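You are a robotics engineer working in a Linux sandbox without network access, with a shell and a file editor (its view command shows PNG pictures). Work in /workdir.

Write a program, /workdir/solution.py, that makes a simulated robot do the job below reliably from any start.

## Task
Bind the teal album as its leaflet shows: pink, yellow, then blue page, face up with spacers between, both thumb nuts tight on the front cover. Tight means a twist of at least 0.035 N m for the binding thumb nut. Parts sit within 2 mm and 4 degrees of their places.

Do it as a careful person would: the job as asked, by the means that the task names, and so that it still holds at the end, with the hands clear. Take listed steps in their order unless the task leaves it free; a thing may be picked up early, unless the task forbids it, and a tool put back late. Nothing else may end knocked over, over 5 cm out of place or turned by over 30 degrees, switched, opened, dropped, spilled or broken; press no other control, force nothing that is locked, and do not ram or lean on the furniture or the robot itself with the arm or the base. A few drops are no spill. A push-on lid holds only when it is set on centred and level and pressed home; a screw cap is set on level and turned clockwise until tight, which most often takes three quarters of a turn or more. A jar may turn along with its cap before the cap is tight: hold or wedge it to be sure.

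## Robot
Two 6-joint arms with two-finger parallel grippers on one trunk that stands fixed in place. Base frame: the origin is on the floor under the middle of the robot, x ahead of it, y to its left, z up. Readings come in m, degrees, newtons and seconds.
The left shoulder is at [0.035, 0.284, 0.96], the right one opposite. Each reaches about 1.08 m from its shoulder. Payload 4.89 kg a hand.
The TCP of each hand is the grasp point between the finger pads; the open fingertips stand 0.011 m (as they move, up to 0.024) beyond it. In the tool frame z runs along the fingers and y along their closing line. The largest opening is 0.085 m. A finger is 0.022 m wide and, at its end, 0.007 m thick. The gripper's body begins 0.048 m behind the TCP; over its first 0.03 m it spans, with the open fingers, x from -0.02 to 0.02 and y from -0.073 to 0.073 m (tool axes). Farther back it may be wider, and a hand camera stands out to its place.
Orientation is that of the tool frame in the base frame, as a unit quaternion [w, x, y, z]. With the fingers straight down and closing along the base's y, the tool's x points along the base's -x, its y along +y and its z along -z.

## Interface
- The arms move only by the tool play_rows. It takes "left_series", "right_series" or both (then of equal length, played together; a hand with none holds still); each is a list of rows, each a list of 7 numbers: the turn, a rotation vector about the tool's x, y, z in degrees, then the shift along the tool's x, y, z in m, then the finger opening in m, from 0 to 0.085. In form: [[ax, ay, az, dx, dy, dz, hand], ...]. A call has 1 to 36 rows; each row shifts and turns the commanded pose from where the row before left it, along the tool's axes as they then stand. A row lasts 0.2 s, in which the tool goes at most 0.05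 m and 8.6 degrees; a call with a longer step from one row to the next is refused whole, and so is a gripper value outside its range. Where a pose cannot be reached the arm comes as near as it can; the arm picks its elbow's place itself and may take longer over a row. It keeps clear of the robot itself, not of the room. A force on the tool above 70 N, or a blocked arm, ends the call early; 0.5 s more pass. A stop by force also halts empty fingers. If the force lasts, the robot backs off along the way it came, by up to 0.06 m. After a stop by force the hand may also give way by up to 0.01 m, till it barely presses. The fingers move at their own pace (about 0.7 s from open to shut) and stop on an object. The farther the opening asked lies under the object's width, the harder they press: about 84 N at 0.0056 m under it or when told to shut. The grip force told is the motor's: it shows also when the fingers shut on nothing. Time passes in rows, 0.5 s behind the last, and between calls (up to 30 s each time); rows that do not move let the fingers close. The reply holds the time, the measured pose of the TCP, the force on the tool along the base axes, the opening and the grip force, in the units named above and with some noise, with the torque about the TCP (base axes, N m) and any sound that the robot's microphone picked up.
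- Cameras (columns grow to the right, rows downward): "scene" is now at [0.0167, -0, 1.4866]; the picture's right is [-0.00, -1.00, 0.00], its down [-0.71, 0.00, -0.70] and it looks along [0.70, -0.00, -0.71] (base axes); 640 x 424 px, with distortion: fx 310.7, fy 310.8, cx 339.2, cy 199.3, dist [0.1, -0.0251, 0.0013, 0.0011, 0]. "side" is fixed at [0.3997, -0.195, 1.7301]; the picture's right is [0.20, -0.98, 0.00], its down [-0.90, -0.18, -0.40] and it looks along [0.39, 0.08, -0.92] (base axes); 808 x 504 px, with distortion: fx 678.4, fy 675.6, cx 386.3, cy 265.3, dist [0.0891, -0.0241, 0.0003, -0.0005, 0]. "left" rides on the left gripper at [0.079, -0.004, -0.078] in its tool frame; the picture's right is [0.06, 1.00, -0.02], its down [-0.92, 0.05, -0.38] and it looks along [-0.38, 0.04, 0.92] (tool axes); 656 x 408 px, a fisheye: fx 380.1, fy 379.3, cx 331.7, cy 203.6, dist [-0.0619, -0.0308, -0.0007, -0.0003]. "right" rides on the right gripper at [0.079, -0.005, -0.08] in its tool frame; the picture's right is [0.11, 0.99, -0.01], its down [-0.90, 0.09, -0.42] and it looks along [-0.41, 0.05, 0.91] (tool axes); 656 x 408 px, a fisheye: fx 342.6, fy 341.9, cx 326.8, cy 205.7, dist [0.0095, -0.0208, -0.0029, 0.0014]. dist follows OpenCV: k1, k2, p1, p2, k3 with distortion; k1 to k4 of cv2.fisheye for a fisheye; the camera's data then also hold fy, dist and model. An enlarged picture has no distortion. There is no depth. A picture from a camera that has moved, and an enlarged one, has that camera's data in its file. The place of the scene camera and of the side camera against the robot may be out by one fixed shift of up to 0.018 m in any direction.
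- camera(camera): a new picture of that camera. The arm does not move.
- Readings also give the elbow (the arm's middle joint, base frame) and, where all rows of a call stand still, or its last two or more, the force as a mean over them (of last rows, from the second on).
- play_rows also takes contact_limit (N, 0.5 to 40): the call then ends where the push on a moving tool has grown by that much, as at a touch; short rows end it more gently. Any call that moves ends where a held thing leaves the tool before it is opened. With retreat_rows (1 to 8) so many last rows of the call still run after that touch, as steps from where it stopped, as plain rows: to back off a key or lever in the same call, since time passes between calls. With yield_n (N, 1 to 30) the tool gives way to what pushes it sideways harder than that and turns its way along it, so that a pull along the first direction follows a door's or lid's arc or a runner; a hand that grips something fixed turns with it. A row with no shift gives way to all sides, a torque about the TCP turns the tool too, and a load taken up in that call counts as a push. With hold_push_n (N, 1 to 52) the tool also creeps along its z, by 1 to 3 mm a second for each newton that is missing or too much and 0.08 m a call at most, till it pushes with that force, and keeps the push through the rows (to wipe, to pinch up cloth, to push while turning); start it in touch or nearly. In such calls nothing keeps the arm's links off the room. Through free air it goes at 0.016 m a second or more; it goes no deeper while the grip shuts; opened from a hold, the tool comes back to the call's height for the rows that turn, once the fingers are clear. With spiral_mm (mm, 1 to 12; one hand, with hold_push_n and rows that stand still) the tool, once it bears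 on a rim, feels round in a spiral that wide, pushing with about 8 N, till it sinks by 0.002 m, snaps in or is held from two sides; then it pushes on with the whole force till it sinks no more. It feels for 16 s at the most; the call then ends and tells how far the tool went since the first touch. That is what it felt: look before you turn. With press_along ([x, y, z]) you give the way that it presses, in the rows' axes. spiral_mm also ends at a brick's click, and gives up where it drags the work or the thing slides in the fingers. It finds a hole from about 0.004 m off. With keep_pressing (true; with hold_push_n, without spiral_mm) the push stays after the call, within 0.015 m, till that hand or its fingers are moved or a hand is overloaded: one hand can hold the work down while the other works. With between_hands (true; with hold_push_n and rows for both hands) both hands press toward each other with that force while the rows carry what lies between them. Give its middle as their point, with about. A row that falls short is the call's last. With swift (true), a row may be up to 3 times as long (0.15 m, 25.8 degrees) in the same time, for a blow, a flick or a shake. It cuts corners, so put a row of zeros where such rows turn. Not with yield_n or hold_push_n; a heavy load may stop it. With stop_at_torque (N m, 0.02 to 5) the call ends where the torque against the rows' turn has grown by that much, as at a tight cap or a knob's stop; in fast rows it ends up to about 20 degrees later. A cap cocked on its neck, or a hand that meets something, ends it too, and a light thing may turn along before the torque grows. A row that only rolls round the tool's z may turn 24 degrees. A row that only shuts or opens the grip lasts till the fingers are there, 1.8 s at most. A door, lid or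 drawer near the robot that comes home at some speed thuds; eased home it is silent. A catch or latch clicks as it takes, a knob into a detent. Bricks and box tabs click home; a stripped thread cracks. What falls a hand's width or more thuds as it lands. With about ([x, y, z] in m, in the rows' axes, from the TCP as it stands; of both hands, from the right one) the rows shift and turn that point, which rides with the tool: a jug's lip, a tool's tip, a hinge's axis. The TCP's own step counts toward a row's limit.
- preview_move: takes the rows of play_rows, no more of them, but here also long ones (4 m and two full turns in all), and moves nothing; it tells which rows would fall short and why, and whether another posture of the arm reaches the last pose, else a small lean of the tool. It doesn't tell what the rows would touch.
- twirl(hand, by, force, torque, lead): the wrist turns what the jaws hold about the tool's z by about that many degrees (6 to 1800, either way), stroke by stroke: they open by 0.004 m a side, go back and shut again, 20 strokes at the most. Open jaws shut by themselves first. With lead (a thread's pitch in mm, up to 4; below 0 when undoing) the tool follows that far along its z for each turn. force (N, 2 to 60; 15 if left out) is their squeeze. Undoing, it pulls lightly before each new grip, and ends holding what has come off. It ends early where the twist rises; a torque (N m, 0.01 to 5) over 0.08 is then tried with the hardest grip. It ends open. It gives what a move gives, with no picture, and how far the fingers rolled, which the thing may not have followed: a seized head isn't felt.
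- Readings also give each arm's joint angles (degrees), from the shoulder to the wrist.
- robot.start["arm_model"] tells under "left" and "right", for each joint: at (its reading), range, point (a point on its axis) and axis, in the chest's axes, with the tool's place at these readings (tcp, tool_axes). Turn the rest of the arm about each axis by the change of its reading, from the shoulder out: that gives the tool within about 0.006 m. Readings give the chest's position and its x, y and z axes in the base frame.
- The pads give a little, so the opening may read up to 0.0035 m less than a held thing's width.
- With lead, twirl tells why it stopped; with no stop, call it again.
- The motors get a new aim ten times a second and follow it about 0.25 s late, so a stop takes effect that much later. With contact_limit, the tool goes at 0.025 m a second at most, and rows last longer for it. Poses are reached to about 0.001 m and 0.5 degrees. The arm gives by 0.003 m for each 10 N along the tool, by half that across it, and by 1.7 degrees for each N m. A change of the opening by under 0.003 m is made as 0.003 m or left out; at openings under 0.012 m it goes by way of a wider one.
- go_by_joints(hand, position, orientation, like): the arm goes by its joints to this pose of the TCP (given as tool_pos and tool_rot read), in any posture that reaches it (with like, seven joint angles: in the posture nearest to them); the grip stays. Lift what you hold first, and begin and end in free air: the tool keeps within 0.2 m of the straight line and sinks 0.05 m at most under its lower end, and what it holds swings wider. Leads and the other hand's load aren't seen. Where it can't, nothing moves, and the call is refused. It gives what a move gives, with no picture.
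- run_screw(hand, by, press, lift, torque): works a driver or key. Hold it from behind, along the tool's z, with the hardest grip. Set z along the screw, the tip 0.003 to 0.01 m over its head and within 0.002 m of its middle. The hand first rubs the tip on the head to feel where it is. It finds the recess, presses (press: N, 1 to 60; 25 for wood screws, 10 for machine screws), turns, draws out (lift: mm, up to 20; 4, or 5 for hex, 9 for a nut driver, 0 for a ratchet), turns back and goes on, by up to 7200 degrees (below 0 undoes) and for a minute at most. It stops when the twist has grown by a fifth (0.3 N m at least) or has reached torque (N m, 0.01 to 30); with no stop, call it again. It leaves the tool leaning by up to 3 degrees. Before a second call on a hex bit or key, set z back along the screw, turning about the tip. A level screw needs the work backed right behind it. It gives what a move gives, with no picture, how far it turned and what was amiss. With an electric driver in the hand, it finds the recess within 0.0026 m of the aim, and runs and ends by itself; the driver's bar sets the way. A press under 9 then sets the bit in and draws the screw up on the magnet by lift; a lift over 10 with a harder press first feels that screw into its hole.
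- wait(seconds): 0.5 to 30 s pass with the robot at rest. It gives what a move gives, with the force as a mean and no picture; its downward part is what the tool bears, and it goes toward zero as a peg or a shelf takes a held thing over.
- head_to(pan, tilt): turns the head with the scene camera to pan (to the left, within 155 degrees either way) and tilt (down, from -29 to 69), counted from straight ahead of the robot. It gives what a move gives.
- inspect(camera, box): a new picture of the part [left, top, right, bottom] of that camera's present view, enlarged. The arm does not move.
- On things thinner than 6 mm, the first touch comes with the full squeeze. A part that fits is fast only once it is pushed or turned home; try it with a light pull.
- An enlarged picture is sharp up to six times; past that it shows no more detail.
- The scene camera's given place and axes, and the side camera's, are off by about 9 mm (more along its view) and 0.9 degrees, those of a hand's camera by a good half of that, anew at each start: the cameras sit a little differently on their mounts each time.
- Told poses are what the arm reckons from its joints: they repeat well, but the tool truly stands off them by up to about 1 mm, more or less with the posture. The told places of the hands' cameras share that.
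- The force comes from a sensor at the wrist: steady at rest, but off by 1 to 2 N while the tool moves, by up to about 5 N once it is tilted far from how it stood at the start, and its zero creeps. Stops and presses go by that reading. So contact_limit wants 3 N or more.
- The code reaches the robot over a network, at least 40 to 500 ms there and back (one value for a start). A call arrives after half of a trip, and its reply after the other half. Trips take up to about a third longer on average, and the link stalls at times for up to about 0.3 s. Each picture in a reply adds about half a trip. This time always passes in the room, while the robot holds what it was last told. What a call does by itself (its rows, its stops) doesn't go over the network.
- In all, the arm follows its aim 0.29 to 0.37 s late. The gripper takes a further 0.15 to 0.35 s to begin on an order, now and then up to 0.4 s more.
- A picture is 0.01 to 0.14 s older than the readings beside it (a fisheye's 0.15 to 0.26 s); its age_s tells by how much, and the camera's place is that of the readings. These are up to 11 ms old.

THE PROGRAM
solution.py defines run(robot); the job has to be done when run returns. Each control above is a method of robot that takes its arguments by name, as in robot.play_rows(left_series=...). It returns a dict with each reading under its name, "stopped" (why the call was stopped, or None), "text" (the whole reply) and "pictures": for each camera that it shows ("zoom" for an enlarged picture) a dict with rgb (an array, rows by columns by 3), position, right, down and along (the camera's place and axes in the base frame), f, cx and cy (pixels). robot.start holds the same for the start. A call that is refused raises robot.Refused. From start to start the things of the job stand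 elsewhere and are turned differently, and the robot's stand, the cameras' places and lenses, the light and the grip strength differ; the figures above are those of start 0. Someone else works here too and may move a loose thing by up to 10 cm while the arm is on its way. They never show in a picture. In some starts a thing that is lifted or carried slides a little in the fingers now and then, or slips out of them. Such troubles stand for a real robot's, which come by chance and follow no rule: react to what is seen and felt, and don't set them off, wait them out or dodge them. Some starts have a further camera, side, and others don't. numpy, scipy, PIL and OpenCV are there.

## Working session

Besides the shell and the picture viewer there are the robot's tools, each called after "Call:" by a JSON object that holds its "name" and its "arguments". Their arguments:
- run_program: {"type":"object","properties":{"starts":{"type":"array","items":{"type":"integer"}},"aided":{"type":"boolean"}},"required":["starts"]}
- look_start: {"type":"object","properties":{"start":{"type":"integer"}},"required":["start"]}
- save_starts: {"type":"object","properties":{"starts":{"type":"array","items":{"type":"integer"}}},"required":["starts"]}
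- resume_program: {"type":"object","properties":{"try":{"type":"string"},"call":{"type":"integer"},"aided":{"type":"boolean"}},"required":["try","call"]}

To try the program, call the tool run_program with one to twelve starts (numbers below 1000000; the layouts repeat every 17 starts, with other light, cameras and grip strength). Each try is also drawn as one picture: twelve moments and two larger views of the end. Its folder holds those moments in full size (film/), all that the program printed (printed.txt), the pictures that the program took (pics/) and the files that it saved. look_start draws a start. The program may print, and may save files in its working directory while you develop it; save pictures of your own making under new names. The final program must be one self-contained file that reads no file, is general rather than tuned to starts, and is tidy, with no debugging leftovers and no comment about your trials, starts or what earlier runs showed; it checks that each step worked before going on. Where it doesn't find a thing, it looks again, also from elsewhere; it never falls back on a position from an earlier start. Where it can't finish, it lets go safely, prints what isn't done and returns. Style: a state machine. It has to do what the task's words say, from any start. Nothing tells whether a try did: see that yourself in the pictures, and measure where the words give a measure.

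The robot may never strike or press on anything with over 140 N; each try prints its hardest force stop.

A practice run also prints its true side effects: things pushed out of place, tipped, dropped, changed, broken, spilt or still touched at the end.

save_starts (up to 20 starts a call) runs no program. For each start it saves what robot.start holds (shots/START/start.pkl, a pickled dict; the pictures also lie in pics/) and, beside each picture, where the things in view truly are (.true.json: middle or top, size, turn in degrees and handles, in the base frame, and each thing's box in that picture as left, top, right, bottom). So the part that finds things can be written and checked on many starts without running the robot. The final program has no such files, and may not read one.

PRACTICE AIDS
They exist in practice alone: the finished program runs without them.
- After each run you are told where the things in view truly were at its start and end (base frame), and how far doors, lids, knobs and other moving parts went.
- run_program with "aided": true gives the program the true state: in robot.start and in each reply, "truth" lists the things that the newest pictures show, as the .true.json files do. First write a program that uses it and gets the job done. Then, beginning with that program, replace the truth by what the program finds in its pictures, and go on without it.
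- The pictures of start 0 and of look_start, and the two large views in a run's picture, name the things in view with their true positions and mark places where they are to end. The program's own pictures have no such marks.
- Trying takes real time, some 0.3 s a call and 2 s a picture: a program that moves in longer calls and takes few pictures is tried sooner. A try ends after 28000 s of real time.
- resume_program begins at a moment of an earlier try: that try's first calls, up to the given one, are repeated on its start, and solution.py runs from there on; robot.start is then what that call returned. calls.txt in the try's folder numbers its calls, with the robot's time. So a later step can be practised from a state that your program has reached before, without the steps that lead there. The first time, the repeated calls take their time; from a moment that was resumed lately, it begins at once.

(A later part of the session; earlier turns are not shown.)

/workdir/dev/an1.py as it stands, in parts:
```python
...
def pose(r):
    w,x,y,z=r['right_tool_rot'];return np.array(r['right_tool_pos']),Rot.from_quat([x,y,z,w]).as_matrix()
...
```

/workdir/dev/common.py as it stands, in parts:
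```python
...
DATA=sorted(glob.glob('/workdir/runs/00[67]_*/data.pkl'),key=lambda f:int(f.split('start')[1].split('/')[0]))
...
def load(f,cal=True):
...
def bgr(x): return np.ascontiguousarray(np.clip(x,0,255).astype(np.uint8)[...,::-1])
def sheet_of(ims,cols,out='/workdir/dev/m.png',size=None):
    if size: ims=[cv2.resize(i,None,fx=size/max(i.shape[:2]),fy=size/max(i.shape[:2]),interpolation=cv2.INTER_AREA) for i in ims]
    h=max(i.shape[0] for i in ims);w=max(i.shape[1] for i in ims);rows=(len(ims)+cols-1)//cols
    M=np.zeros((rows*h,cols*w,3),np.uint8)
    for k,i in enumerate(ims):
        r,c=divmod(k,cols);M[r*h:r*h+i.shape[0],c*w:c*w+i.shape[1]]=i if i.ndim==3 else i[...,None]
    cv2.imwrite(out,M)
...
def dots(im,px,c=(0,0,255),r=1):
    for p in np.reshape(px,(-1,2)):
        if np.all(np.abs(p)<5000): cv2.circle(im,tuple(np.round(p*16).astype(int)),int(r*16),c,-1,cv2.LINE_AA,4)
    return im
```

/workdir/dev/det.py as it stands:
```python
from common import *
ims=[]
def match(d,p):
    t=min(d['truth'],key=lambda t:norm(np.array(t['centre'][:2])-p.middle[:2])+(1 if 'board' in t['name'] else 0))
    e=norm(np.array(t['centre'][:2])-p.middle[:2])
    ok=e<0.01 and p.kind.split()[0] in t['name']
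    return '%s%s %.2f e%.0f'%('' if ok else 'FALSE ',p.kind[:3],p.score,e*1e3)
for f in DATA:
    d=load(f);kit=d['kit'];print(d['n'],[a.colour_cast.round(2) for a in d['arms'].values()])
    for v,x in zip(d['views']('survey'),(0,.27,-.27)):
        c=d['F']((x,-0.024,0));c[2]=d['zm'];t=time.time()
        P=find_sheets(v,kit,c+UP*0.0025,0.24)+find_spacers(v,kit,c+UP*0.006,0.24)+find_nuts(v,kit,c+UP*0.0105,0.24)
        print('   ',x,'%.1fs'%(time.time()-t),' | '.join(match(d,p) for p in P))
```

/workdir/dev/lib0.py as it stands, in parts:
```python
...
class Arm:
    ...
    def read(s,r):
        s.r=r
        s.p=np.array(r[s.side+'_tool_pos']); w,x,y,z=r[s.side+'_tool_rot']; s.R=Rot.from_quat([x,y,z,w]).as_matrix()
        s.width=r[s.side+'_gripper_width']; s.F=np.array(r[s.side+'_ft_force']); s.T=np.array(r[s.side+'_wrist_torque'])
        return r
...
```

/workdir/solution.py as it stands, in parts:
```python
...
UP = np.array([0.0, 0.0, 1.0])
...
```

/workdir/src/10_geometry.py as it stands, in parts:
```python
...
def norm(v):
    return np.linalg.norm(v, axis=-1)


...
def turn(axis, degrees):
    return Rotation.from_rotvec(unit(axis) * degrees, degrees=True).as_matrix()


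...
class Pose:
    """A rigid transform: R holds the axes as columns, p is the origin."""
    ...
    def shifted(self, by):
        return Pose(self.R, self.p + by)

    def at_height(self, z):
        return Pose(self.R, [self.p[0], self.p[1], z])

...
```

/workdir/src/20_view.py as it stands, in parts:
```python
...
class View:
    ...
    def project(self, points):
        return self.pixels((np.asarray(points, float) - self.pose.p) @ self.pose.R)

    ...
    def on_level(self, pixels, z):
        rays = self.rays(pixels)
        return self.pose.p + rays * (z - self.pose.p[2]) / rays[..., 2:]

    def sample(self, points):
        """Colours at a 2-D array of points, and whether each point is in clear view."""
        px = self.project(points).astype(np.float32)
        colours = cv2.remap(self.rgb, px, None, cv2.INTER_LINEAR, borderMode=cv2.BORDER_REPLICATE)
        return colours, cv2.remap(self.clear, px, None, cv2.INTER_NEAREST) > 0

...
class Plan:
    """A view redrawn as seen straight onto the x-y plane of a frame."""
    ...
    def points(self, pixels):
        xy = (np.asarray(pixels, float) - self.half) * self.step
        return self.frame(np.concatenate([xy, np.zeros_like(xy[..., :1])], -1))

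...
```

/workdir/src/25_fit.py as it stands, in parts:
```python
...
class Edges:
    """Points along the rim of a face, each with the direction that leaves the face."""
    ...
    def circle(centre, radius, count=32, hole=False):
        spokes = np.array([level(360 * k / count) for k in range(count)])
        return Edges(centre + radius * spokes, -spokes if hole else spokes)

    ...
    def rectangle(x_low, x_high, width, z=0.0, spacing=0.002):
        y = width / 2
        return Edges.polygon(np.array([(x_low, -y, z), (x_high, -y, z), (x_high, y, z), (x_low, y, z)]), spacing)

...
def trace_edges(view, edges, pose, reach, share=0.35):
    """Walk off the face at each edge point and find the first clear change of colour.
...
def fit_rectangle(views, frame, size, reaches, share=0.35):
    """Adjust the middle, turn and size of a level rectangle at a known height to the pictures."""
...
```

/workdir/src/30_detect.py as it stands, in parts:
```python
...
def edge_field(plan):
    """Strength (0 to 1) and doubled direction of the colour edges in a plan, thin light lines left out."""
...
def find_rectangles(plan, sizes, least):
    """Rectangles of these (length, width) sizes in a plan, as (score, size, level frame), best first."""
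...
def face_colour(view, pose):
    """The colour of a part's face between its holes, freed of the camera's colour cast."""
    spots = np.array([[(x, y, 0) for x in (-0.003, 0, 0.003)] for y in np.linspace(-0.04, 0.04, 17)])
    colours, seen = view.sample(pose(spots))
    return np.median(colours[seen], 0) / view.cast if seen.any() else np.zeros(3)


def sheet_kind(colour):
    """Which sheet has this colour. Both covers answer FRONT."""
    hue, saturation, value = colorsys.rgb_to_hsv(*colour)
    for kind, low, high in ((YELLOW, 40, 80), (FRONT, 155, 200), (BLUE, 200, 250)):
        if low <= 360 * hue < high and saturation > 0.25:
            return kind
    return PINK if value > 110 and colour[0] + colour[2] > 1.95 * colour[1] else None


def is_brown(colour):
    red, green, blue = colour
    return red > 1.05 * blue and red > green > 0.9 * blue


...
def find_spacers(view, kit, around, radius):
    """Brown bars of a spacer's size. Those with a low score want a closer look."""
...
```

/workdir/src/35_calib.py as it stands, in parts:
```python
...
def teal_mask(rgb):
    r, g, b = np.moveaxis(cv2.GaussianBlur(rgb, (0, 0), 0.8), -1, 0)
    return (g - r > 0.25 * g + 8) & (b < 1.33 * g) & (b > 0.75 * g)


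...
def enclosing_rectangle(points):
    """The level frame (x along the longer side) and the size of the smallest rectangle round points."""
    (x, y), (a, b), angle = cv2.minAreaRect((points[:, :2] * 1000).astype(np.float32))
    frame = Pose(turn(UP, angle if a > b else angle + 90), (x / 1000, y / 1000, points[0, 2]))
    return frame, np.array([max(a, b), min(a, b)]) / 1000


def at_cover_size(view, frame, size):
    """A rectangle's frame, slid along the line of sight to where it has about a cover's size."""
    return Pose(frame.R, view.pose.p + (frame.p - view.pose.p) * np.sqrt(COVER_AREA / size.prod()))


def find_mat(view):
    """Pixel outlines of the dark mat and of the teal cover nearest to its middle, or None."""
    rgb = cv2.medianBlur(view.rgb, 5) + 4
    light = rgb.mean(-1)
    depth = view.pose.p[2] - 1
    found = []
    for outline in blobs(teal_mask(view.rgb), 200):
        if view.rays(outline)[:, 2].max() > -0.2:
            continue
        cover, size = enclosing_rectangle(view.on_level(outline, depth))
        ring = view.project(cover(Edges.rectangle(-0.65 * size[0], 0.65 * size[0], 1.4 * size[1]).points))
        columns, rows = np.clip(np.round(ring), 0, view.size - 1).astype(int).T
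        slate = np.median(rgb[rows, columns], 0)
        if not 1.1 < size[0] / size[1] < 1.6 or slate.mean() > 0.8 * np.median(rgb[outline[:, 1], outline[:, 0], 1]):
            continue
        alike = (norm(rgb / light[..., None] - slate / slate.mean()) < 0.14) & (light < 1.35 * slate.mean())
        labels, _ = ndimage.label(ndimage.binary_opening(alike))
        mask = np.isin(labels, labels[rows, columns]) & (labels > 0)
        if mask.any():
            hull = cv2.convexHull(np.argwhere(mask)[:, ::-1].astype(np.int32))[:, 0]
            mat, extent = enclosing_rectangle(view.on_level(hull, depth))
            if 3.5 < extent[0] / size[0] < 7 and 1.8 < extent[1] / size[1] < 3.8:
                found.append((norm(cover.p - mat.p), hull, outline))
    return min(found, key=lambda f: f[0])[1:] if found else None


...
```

View /workdir/dev/m.png

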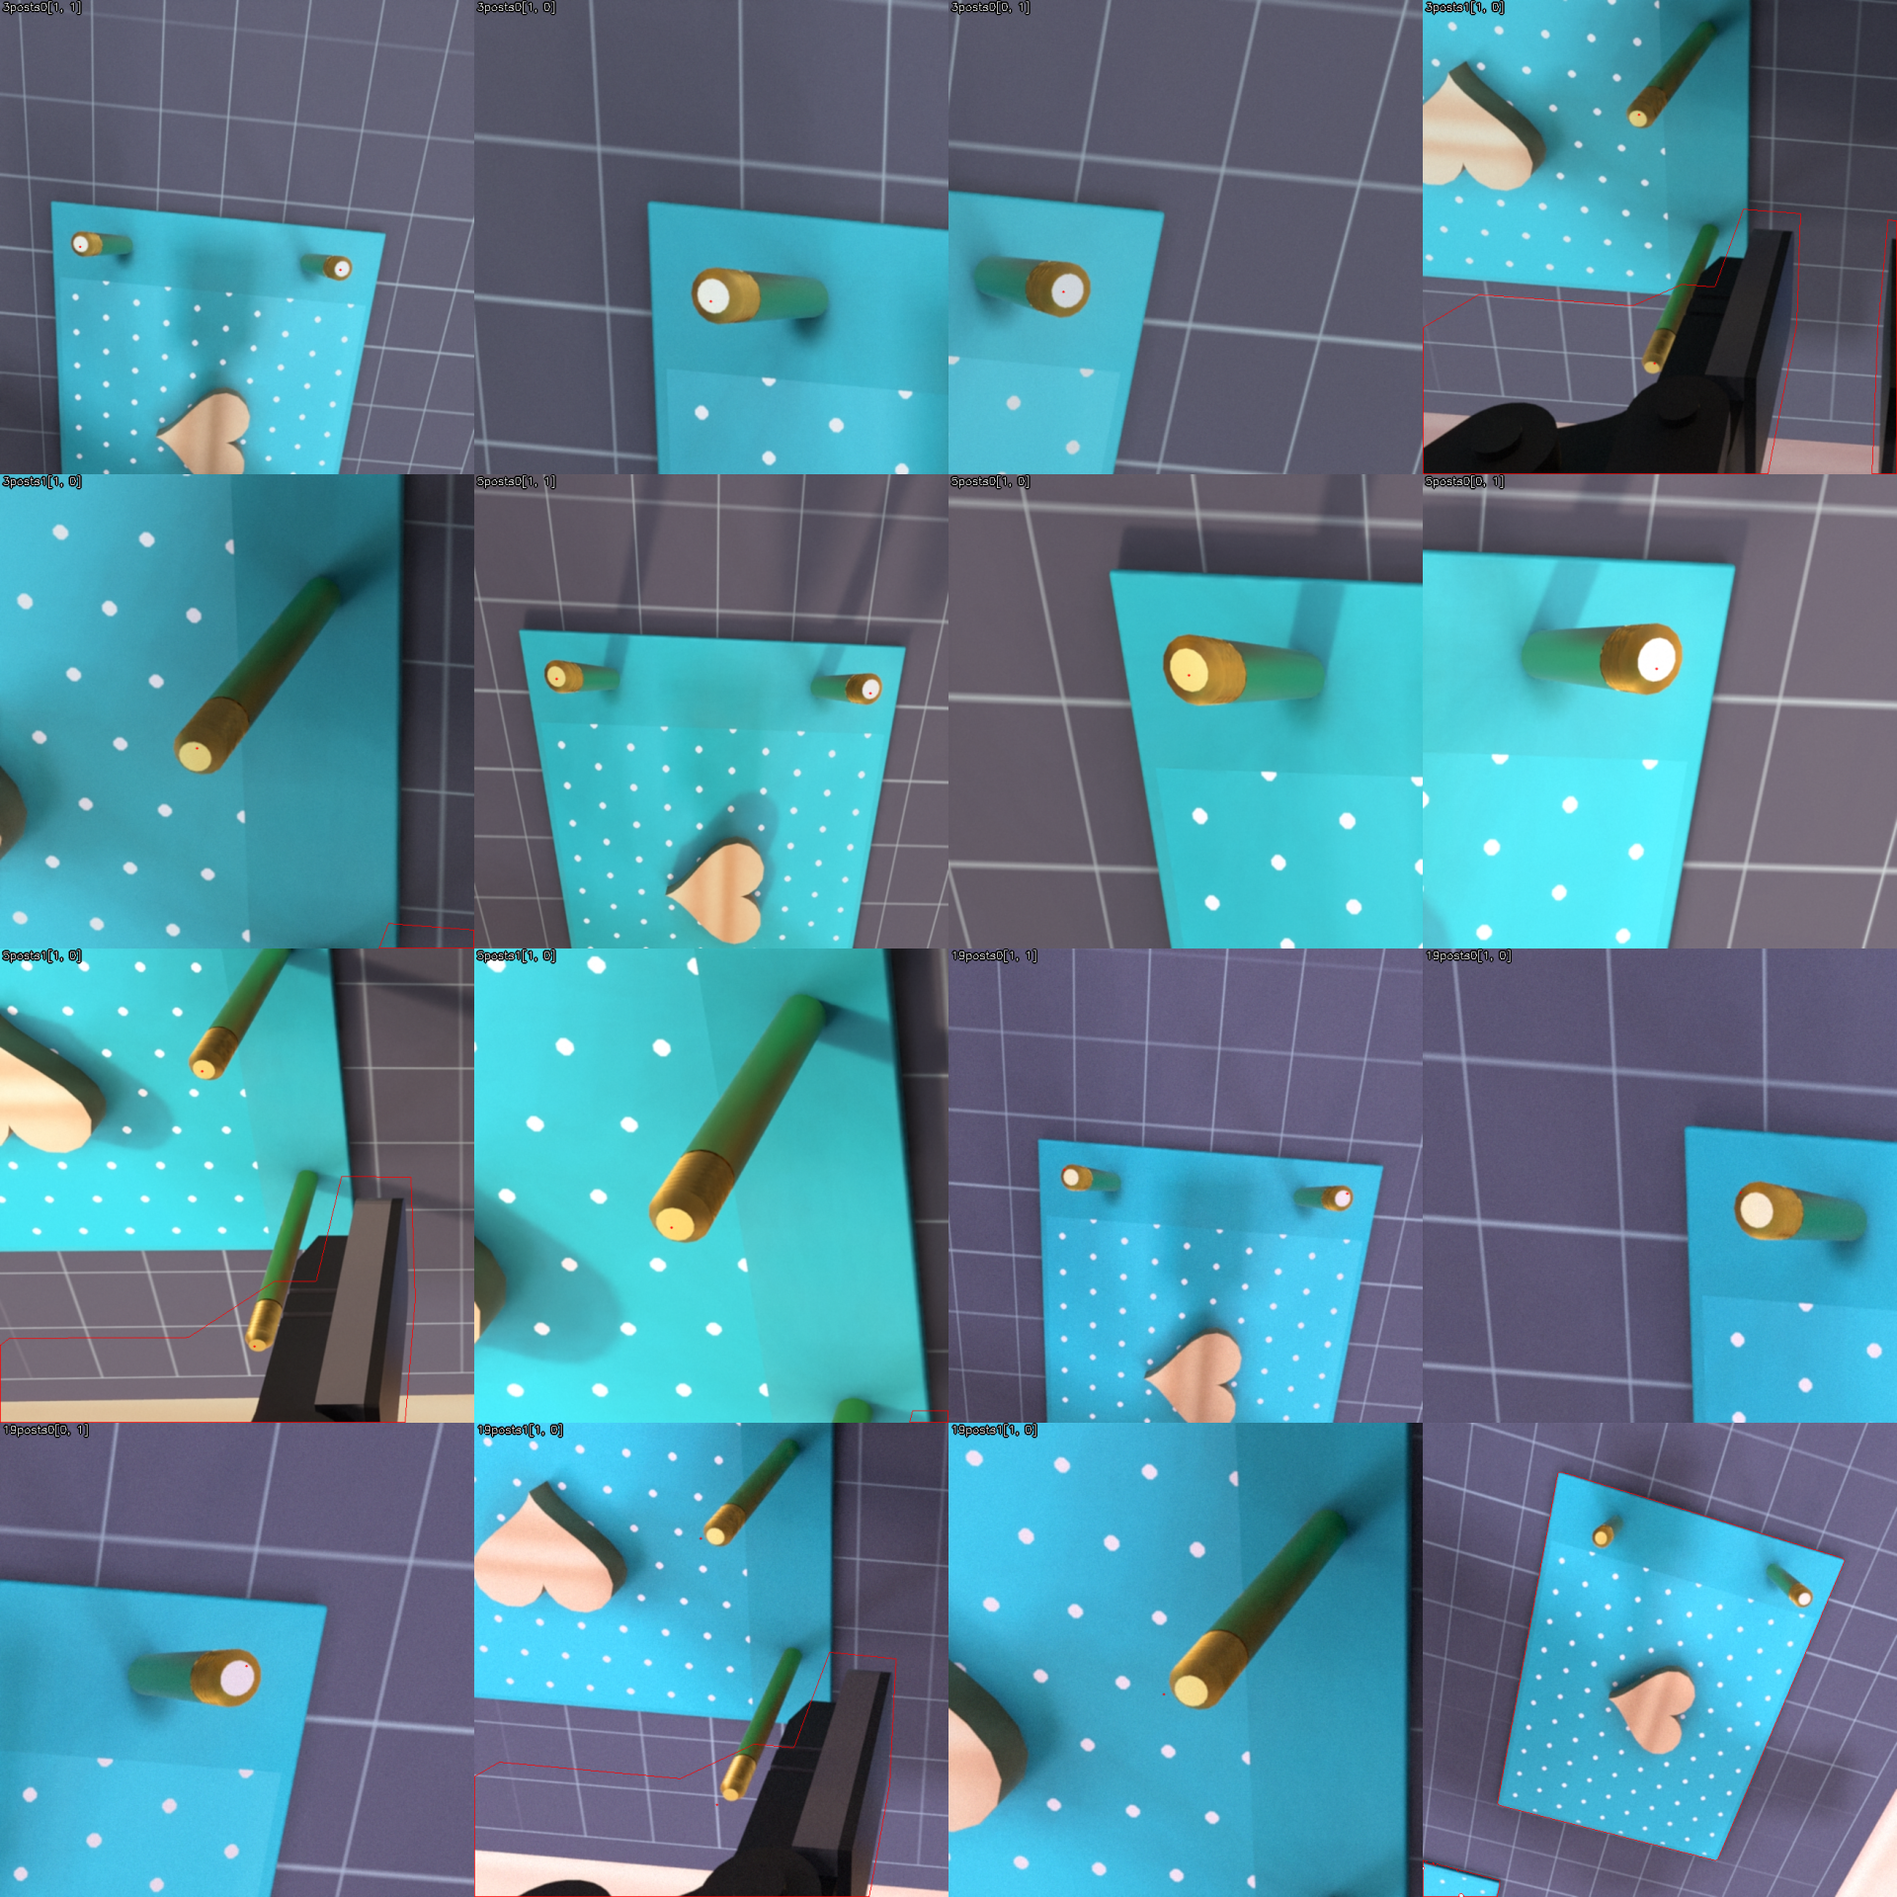

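```bash
cd /workdir/dev && cat > t.py <<'E'
from common import *
ims=[]
for f in DATA:
    d=load(f);v=d['views']('scene')[0]
    rgb=cv2.medianBlur(v.rgb,5)+4;light=rgb.mean(-1)
    ring=v.project(d['F'](Edges.rectangle(-.083,.083,.135).points));c,r=np.round(ring).astype(int).T;slate=np.median(rgb[r,c],0)
    ch=norm(rgb/light[...,None]-slate/slate.mean())
    im=np.dstack([np.clip(ch*1500,0,255),(light>1.35*slate.mean())*160,teal_mask(v.rgb)*255]).astype(np.uint8);ims.append(im)
sheet_of(ims,3,size=520)
E
python3 t.py
```

```text
(no output)
```

View /workdir/dev/m.png

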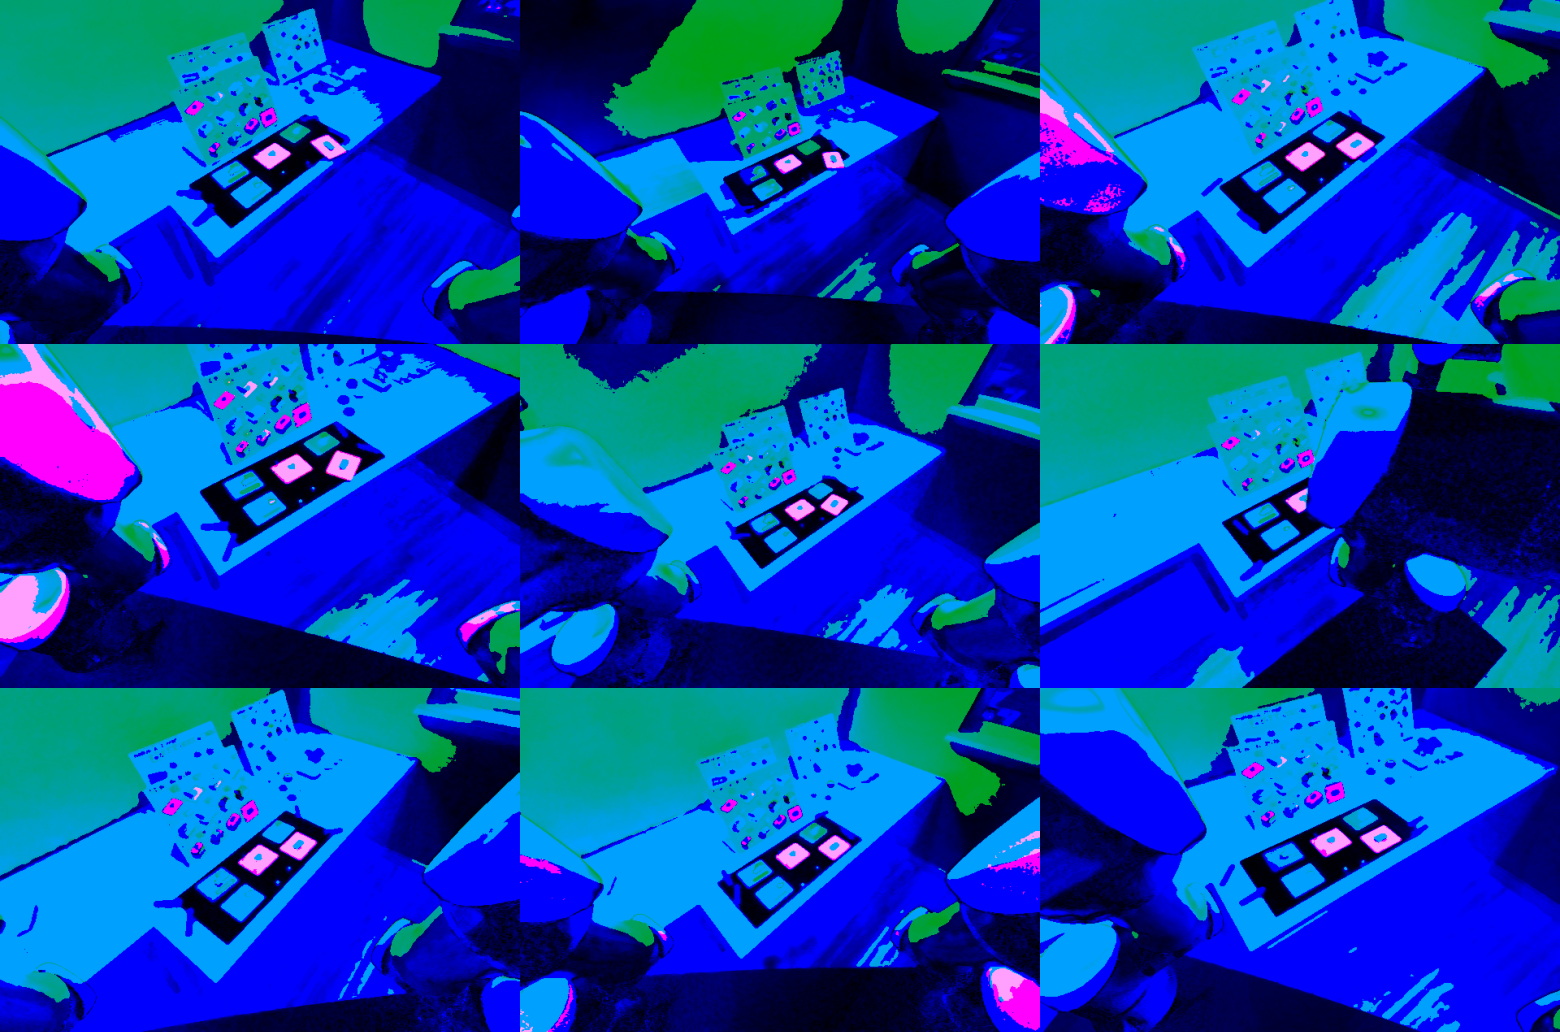

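```bash
cd /workdir && python3 - <<'E'
p='src/35_calib.py';s=open(p).read()
s=s.replace("return (g - r > 0.25 * g + 8) & (b < 1.33 * g) & (b > 0.75 * g)","return (g - r > 0.25 * g + 8) & (g - r > 0.56 * (b - r)) & (b - r > 0.55 * (g - r))")
s=s.replace("if not 1.1 < size[0] / size[1] < 1.6 or slate.mean() > 0.8 * np.median(rgb[outline[:, 1], outline[:, 0], 1]):",
 "face, _ = view.sample(cover([Edges.circle(np.zeros(3), 0.4 * size[1]).points]))\n        if not 1.1 < size[0] / size[1] < 1.6 or slate[1] > 0.8 * np.median(face[..., 1]):")
s=s.replace("3.5 < extent[0] / size[0] < 7","4.2 < extent[0] / size[0] < 6.5")
open(p,'w').write(s)
p='src/30_detect.py';s=open(p).read()
s=s.replace("(FRONT, 155, 200), (BLUE, 200, 250)","(FRONT, 155, 204), (BLUE, 204, 250)")
s=s.replace("return red > 1.05 * blue and red > green > 0.9 * blue","return red > 1.05 * blue and red > green > 0.9 * blue and green < 170")
open(p,'w').write(s)
E
cd dev && cat > t.py <<'E'
from common import *
ims=[]
for f in DATA:
    d=load(f);kit=d['kit']
    v=d['views']('scene')[0]
    r=find_mat(v);b=d['th']('parts board')[0]
    if r is None: print(d['n'],'none')
    else:
        fr,sz=enclosing_rectangle(v.on_level(r[1],0.5));print(d['n'],'rough',(at_cover_size(v,fr,sz).p-d['F'].p).round(3),end=' ')
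        c,_=enclosing_rectangle(v.on_level(r[1],d['zm']));m,ms=enclosing_rectangle(v.on_level(r[0],d['zm']));m=m.shifted((d['F'].p-c.p)*(1,1,0))
        print('mat',(m.p-b['centre']).round(3),(ms-b['size'][:2]).round(3),round((m.yaw-b['yaw']+90)%180-90,1),end=' ')
        m,ms=fit_rectangle(d['views']('survey'),m,ms,(0.02,0.008,0.003),0.9)
        print('->',(m.p-b['centre']).round(4),(ms-b['size'][:2]).round(4),round((m.yaw-b['yaw']+90)%180-90,1))
    for v in d['views']('close spacer'):
        t=v.shot['thing'];c=np.array(t['centre']);c[2]=d['zm']+0.006
        P=find_spacers(v,kit,c,0.07)
        print('     ',t['tilt'],[(round(p.score,2),round(p.pose.tilt),(p.pose((0,0,-.004))-t['centre']).round(3),face_colour(v,p.pose).round()) for p in P])
E
python3 t.py; python3 det.py | grep -o "FALSE[^|]*"
```

```text
3 rough [-0.046 -0.007  0.054] mat [-0.004 -0.001  0.004] [0.007 0.005] -0.5 -> [-0.0006 -0.0006  0.0037] [-0.0009 -0.0008] -0.5
      0 [(1.0, 2, array([-0.001, -0.   ,  0.001]), array([105.,  89.,  78.]))]
      0 [(0.87, 0, array([-0.   , -0.   ,  0.001]), array([123., 103.,  88.]))]
      4 [(1.0, 5, array([ 0.001, -0.   ,  0.   ]), array([88., 73., 63.]))]
      6 [(1.0, 5, array([ 0.001, -0.001,  0.   ]), array([94., 78., 68.]))]
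5 rough [-0.029  0.003  0.032] mat [-0.004  0.001  0.003] [-0.002  0.004] -0.3 -> [ 0.003  -0.0045  0.0028] [-0.0114 -0.0008] 0.2
      0 [(0.99, 0, array([-0.   , -0.001,  0.   ]), array([139., 114., 100.]))]
      9 [(0.45, 10, array([-0.006, -0.   ,  0.002]), array([145., 118., 104.]))]
      0 [(1.0, 1, array([ 0.001, -0.001, -0.001]), array([95., 80., 74.]))]
      0 [(0.99, 1, array([-0.   , -0.001, -0.   ]), array([111.,  90.,  80.]))]
7 rough [-0.056 -0.008  0.077] mat [-0.003 -0.004  0.003] [0.019 0.005] 0.6 -> [-0.0008 -0.0008  0.0034] [-0.0008 -0.0017] 0.1
      0 [(0.96, 1, array([ 0.   , -0.001, -0.001]), array([111.,  94.,  78.]))]
      22 [(1.0, 22, array([-0.001, -0.   , -0.   ]), array([106.,  85.,  69.]))]
      17 [(1.0, 12, array([-0.001, -0.   , -0.   ]), array([84., 69., 58.]))]
      0 [(1.0, 1, array([-0.   ,  0.   , -0.001]), array([84., 69., 57.]))]
9 rough [-0.033 -0.011  0.04 ] mat [-0.003 -0.002  0.003] [0.01  0.004] 0.3 -> [-0.0003  0.0001  0.0029] [-0.0003 -0.0006] -0.4
      0 [(1.0, 1, array([-0.   ,  0.001, -0.   ]), array([139., 116.,  98.]))]
      0 [(0.98, 2, array([-0.   ,  0.   , -0.002]), array([133., 111.,  90.]))]
      5 [(1.0, 5, array([ 0.001,  0.   , -0.001]), array([89., 73., 60.]))]
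      5 []
11 rough [-0.05   0.012  0.072] mat [-0.004  0.     0.003] [0.003 0.004] 0.3 -> [-0.0003 -0.0001  0.0031] [-0.0004 -0.0007] -0.6
      7 [(1.0, 7, array([ 0.   , -0.001, -0.   ]), array([132., 112.,  95.]))]
      0 [(0.99, 1, array([ 0.   , -0.001, -0.   ]), array([123., 103.,  86.]))]
      0 [(0.98, 1, array([0.   , 0.   , 0.001]), array([99., 84., 72.]))]
      5 [(1.0, 6, array([ 0.001,  0.001, -0.   ]), array([100.,  84.,  71.]))]
12 none
      0 [(1.0, 1, array([ 0., -0.,  0.]), array([101.,  86.,  73.]))]
      0 [(1.0, 1, array([ 0., -0., -0.]), array([105.,  90.,  76.]))]
      5 []
      0 [(1.0, 1, array([-0.001, -0.004,  0.003]), array([81., 66., 60.]))]
13 rough [-0.045  0.     0.054] mat [-0.007  0.002  0.004] [-0.007  0.   ] -0.4 -> [0.0008 0.0005 0.004 ] [ 0.0002 -0.0004] 0.3
      7 [(1.0, 7, array([0.   , 0.001, 0.   ]), array([107.,  88.,  71.]))]
      5 [(1.0, 4, array([ 0.001,  0.   , -0.   ]), array([118.,  97.,  78.]))]
      6 [(1.0, 5, array([ 0., -0., -0.]), array([82., 67., 55.]))]
      6 [(1.0, 5, array([0.   , 0.   , 0.001]), array([81., 67., 55.]))]
15 rough [-0.049  0.017  0.075] mat [-0.006 -0.002  0.003] [0.009 0.005] 0.2 -> [0.0002 0.0004 0.0033] [-0.0008 -0.0011] -0.1
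      0 [(1.0, 3, array([0., 0., 0.]), array([122., 100.,  83.]))]
      28 [(1.0, 28, array([0.001, 0.001, 0.   ]), array([111.,  88.,  70.]))]
      0 [(1.0, 2, array([-0.   ,  0.001,  0.   ]), array([95., 77., 62.]))]
      0 [(1.0, 1, array([ 0.,  0., -0.]), array([90., 73., 58.]))]
19 rough [-0.007 -0.003  0.021] mat [-0.006  0.001  0.004] [0.005 0.007] -0.1 -> [-0.0013 -0.0006  0.0036] [-0.0007 -0.0033] 0.3
      0 [(1.0, 2, array([ 0.001, -0.   , -0.003]), array([152., 122.,  97.]))]
      5 [(1.0, 5, array([ 0.001, -0.   , -0.003]), array([156., 127., 102.]))]
      5 []
      0 [(0.97, 2, array([-0.   , -0.   , -0.001]), array([104.,  88.,  73.]))]
FALSE spa 0.32 e183
```

```bash
cd /workdir/dev && cat > t.py <<'E'
from common import *
ims=[]
def show(v,c,kit,r):
    plan=Plan(v,Pose(None,c),r,0.001);F=norm(edge_field(plan))
    R=find_rectangles(plan,[np.array([94,w])*kit.mm for w in (10,14,18,23)],0.4)[:3]
    print([(round(s,2),(z*1e3).round(),((f.p-c)*1e3).round(),face_colour(v,f@Pose(turn(UP,90))).round()) for s,z,f in R])
    ims.extend([bgr(plan.rgb),cv2.cvtColor((F*255).astype(np.uint8),8)])
for f in DATA:
    d=load(f);kit=d['kit']
    for v in d['views']('close spacer'):
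        t=v.shot['thing'];c=np.array(t['centre']);c[2]=d['zm']+0.006
        P=find_spacers(v,kit,c,0.07)
        if not P or P[0].score<0.9: print(d['n'],end=' ');show(v,c,kit,0.07)
        if d['n']==7 and t['tilt']==0 and c[0]>0.9: show(d['views']('survey')[1],c,kit,0.07)
    if d['n']==5:
        b=d['th']('parts board')[0];m=Pose(turn(UP,b['yaw']),b['centre']).at_height(d['zm']);e=Edges.rectangle(-b['size'][0]/2,b['size'][0]/2,b['size'][1],spacing=0.006)
        for v in d['views']('survey')[1:]:
            o,_=trace_edges(v,e,m,0.02,0.9);h=np.isfinite(o);ims.append(dots(bgr(v.rgb),v.project(m(e.points[h]+e.normals[h]*o[h,None])),r=2))
sheet_of(ims,4,size=420)
E
python3 t.py
```

```text
3 [(np.float32(0.89), array([91., 17.]), array([1., 0., 0.]), array([122., 103.,  88.])), (np.float32(0.74), array([91., 10.]), array([-11.,  -4.,   0.]), array([28., 23., 21.])), (np.float32(0.47), array([91., 22.]), array([-6., 36.,  0.]), array([ 97.,  97., 105.]))]
5 [(np.float32(0.79), array([91., 14.]), array([-3.,  1.,  0.]), array([145., 119., 103.])), (np.float32(0.53), array([91., 10.]), array([  4., -19.,   0.]), array([104.,  77.,  59.])), (np.float32(0.52), array([91., 14.]), array([ -7., -11.,   0.]), array([97., 75., 56.]))]
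9 [(np.float32(0.67), array([87., 17.]), array([ 1., -0.,  0.]), array([80., 66., 55.])), (np.float32(0.44), array([87.,  9.]), array([-89.,  -3.,   0.]), array([150., 117.,  96.])), (np.float32(0.44), array([87.,  9.]), array([32., -7.,  0.]), array([85., 83., 76.]))]
12 [(np.float32(0.64), array([86., 17.]), array([-1., -7.,  0.]), array([79., 64., 59.])), (np.float32(0.46), array([86.,  9.]), array([-12.,  -1.,   0.]), array([75., 61., 57.])), (np.float32(0.44), array([86.,  9.]), array([ 35., -13.,   0.]), array([93., 75., 66.]))]
19 [(np.float32(0.67), array([87., 17.]), array([-1., -1.,  0.]), array([99., 82., 68.])), (np.float32(0.46), array([87.,  9.]), array([-26.,   3.,   0.]), array([147., 119., 100.])), (np.float32(0.44), array([87., 13.]), array([-8., 25.,  0.]), array([207., 175., 145.]))]
```

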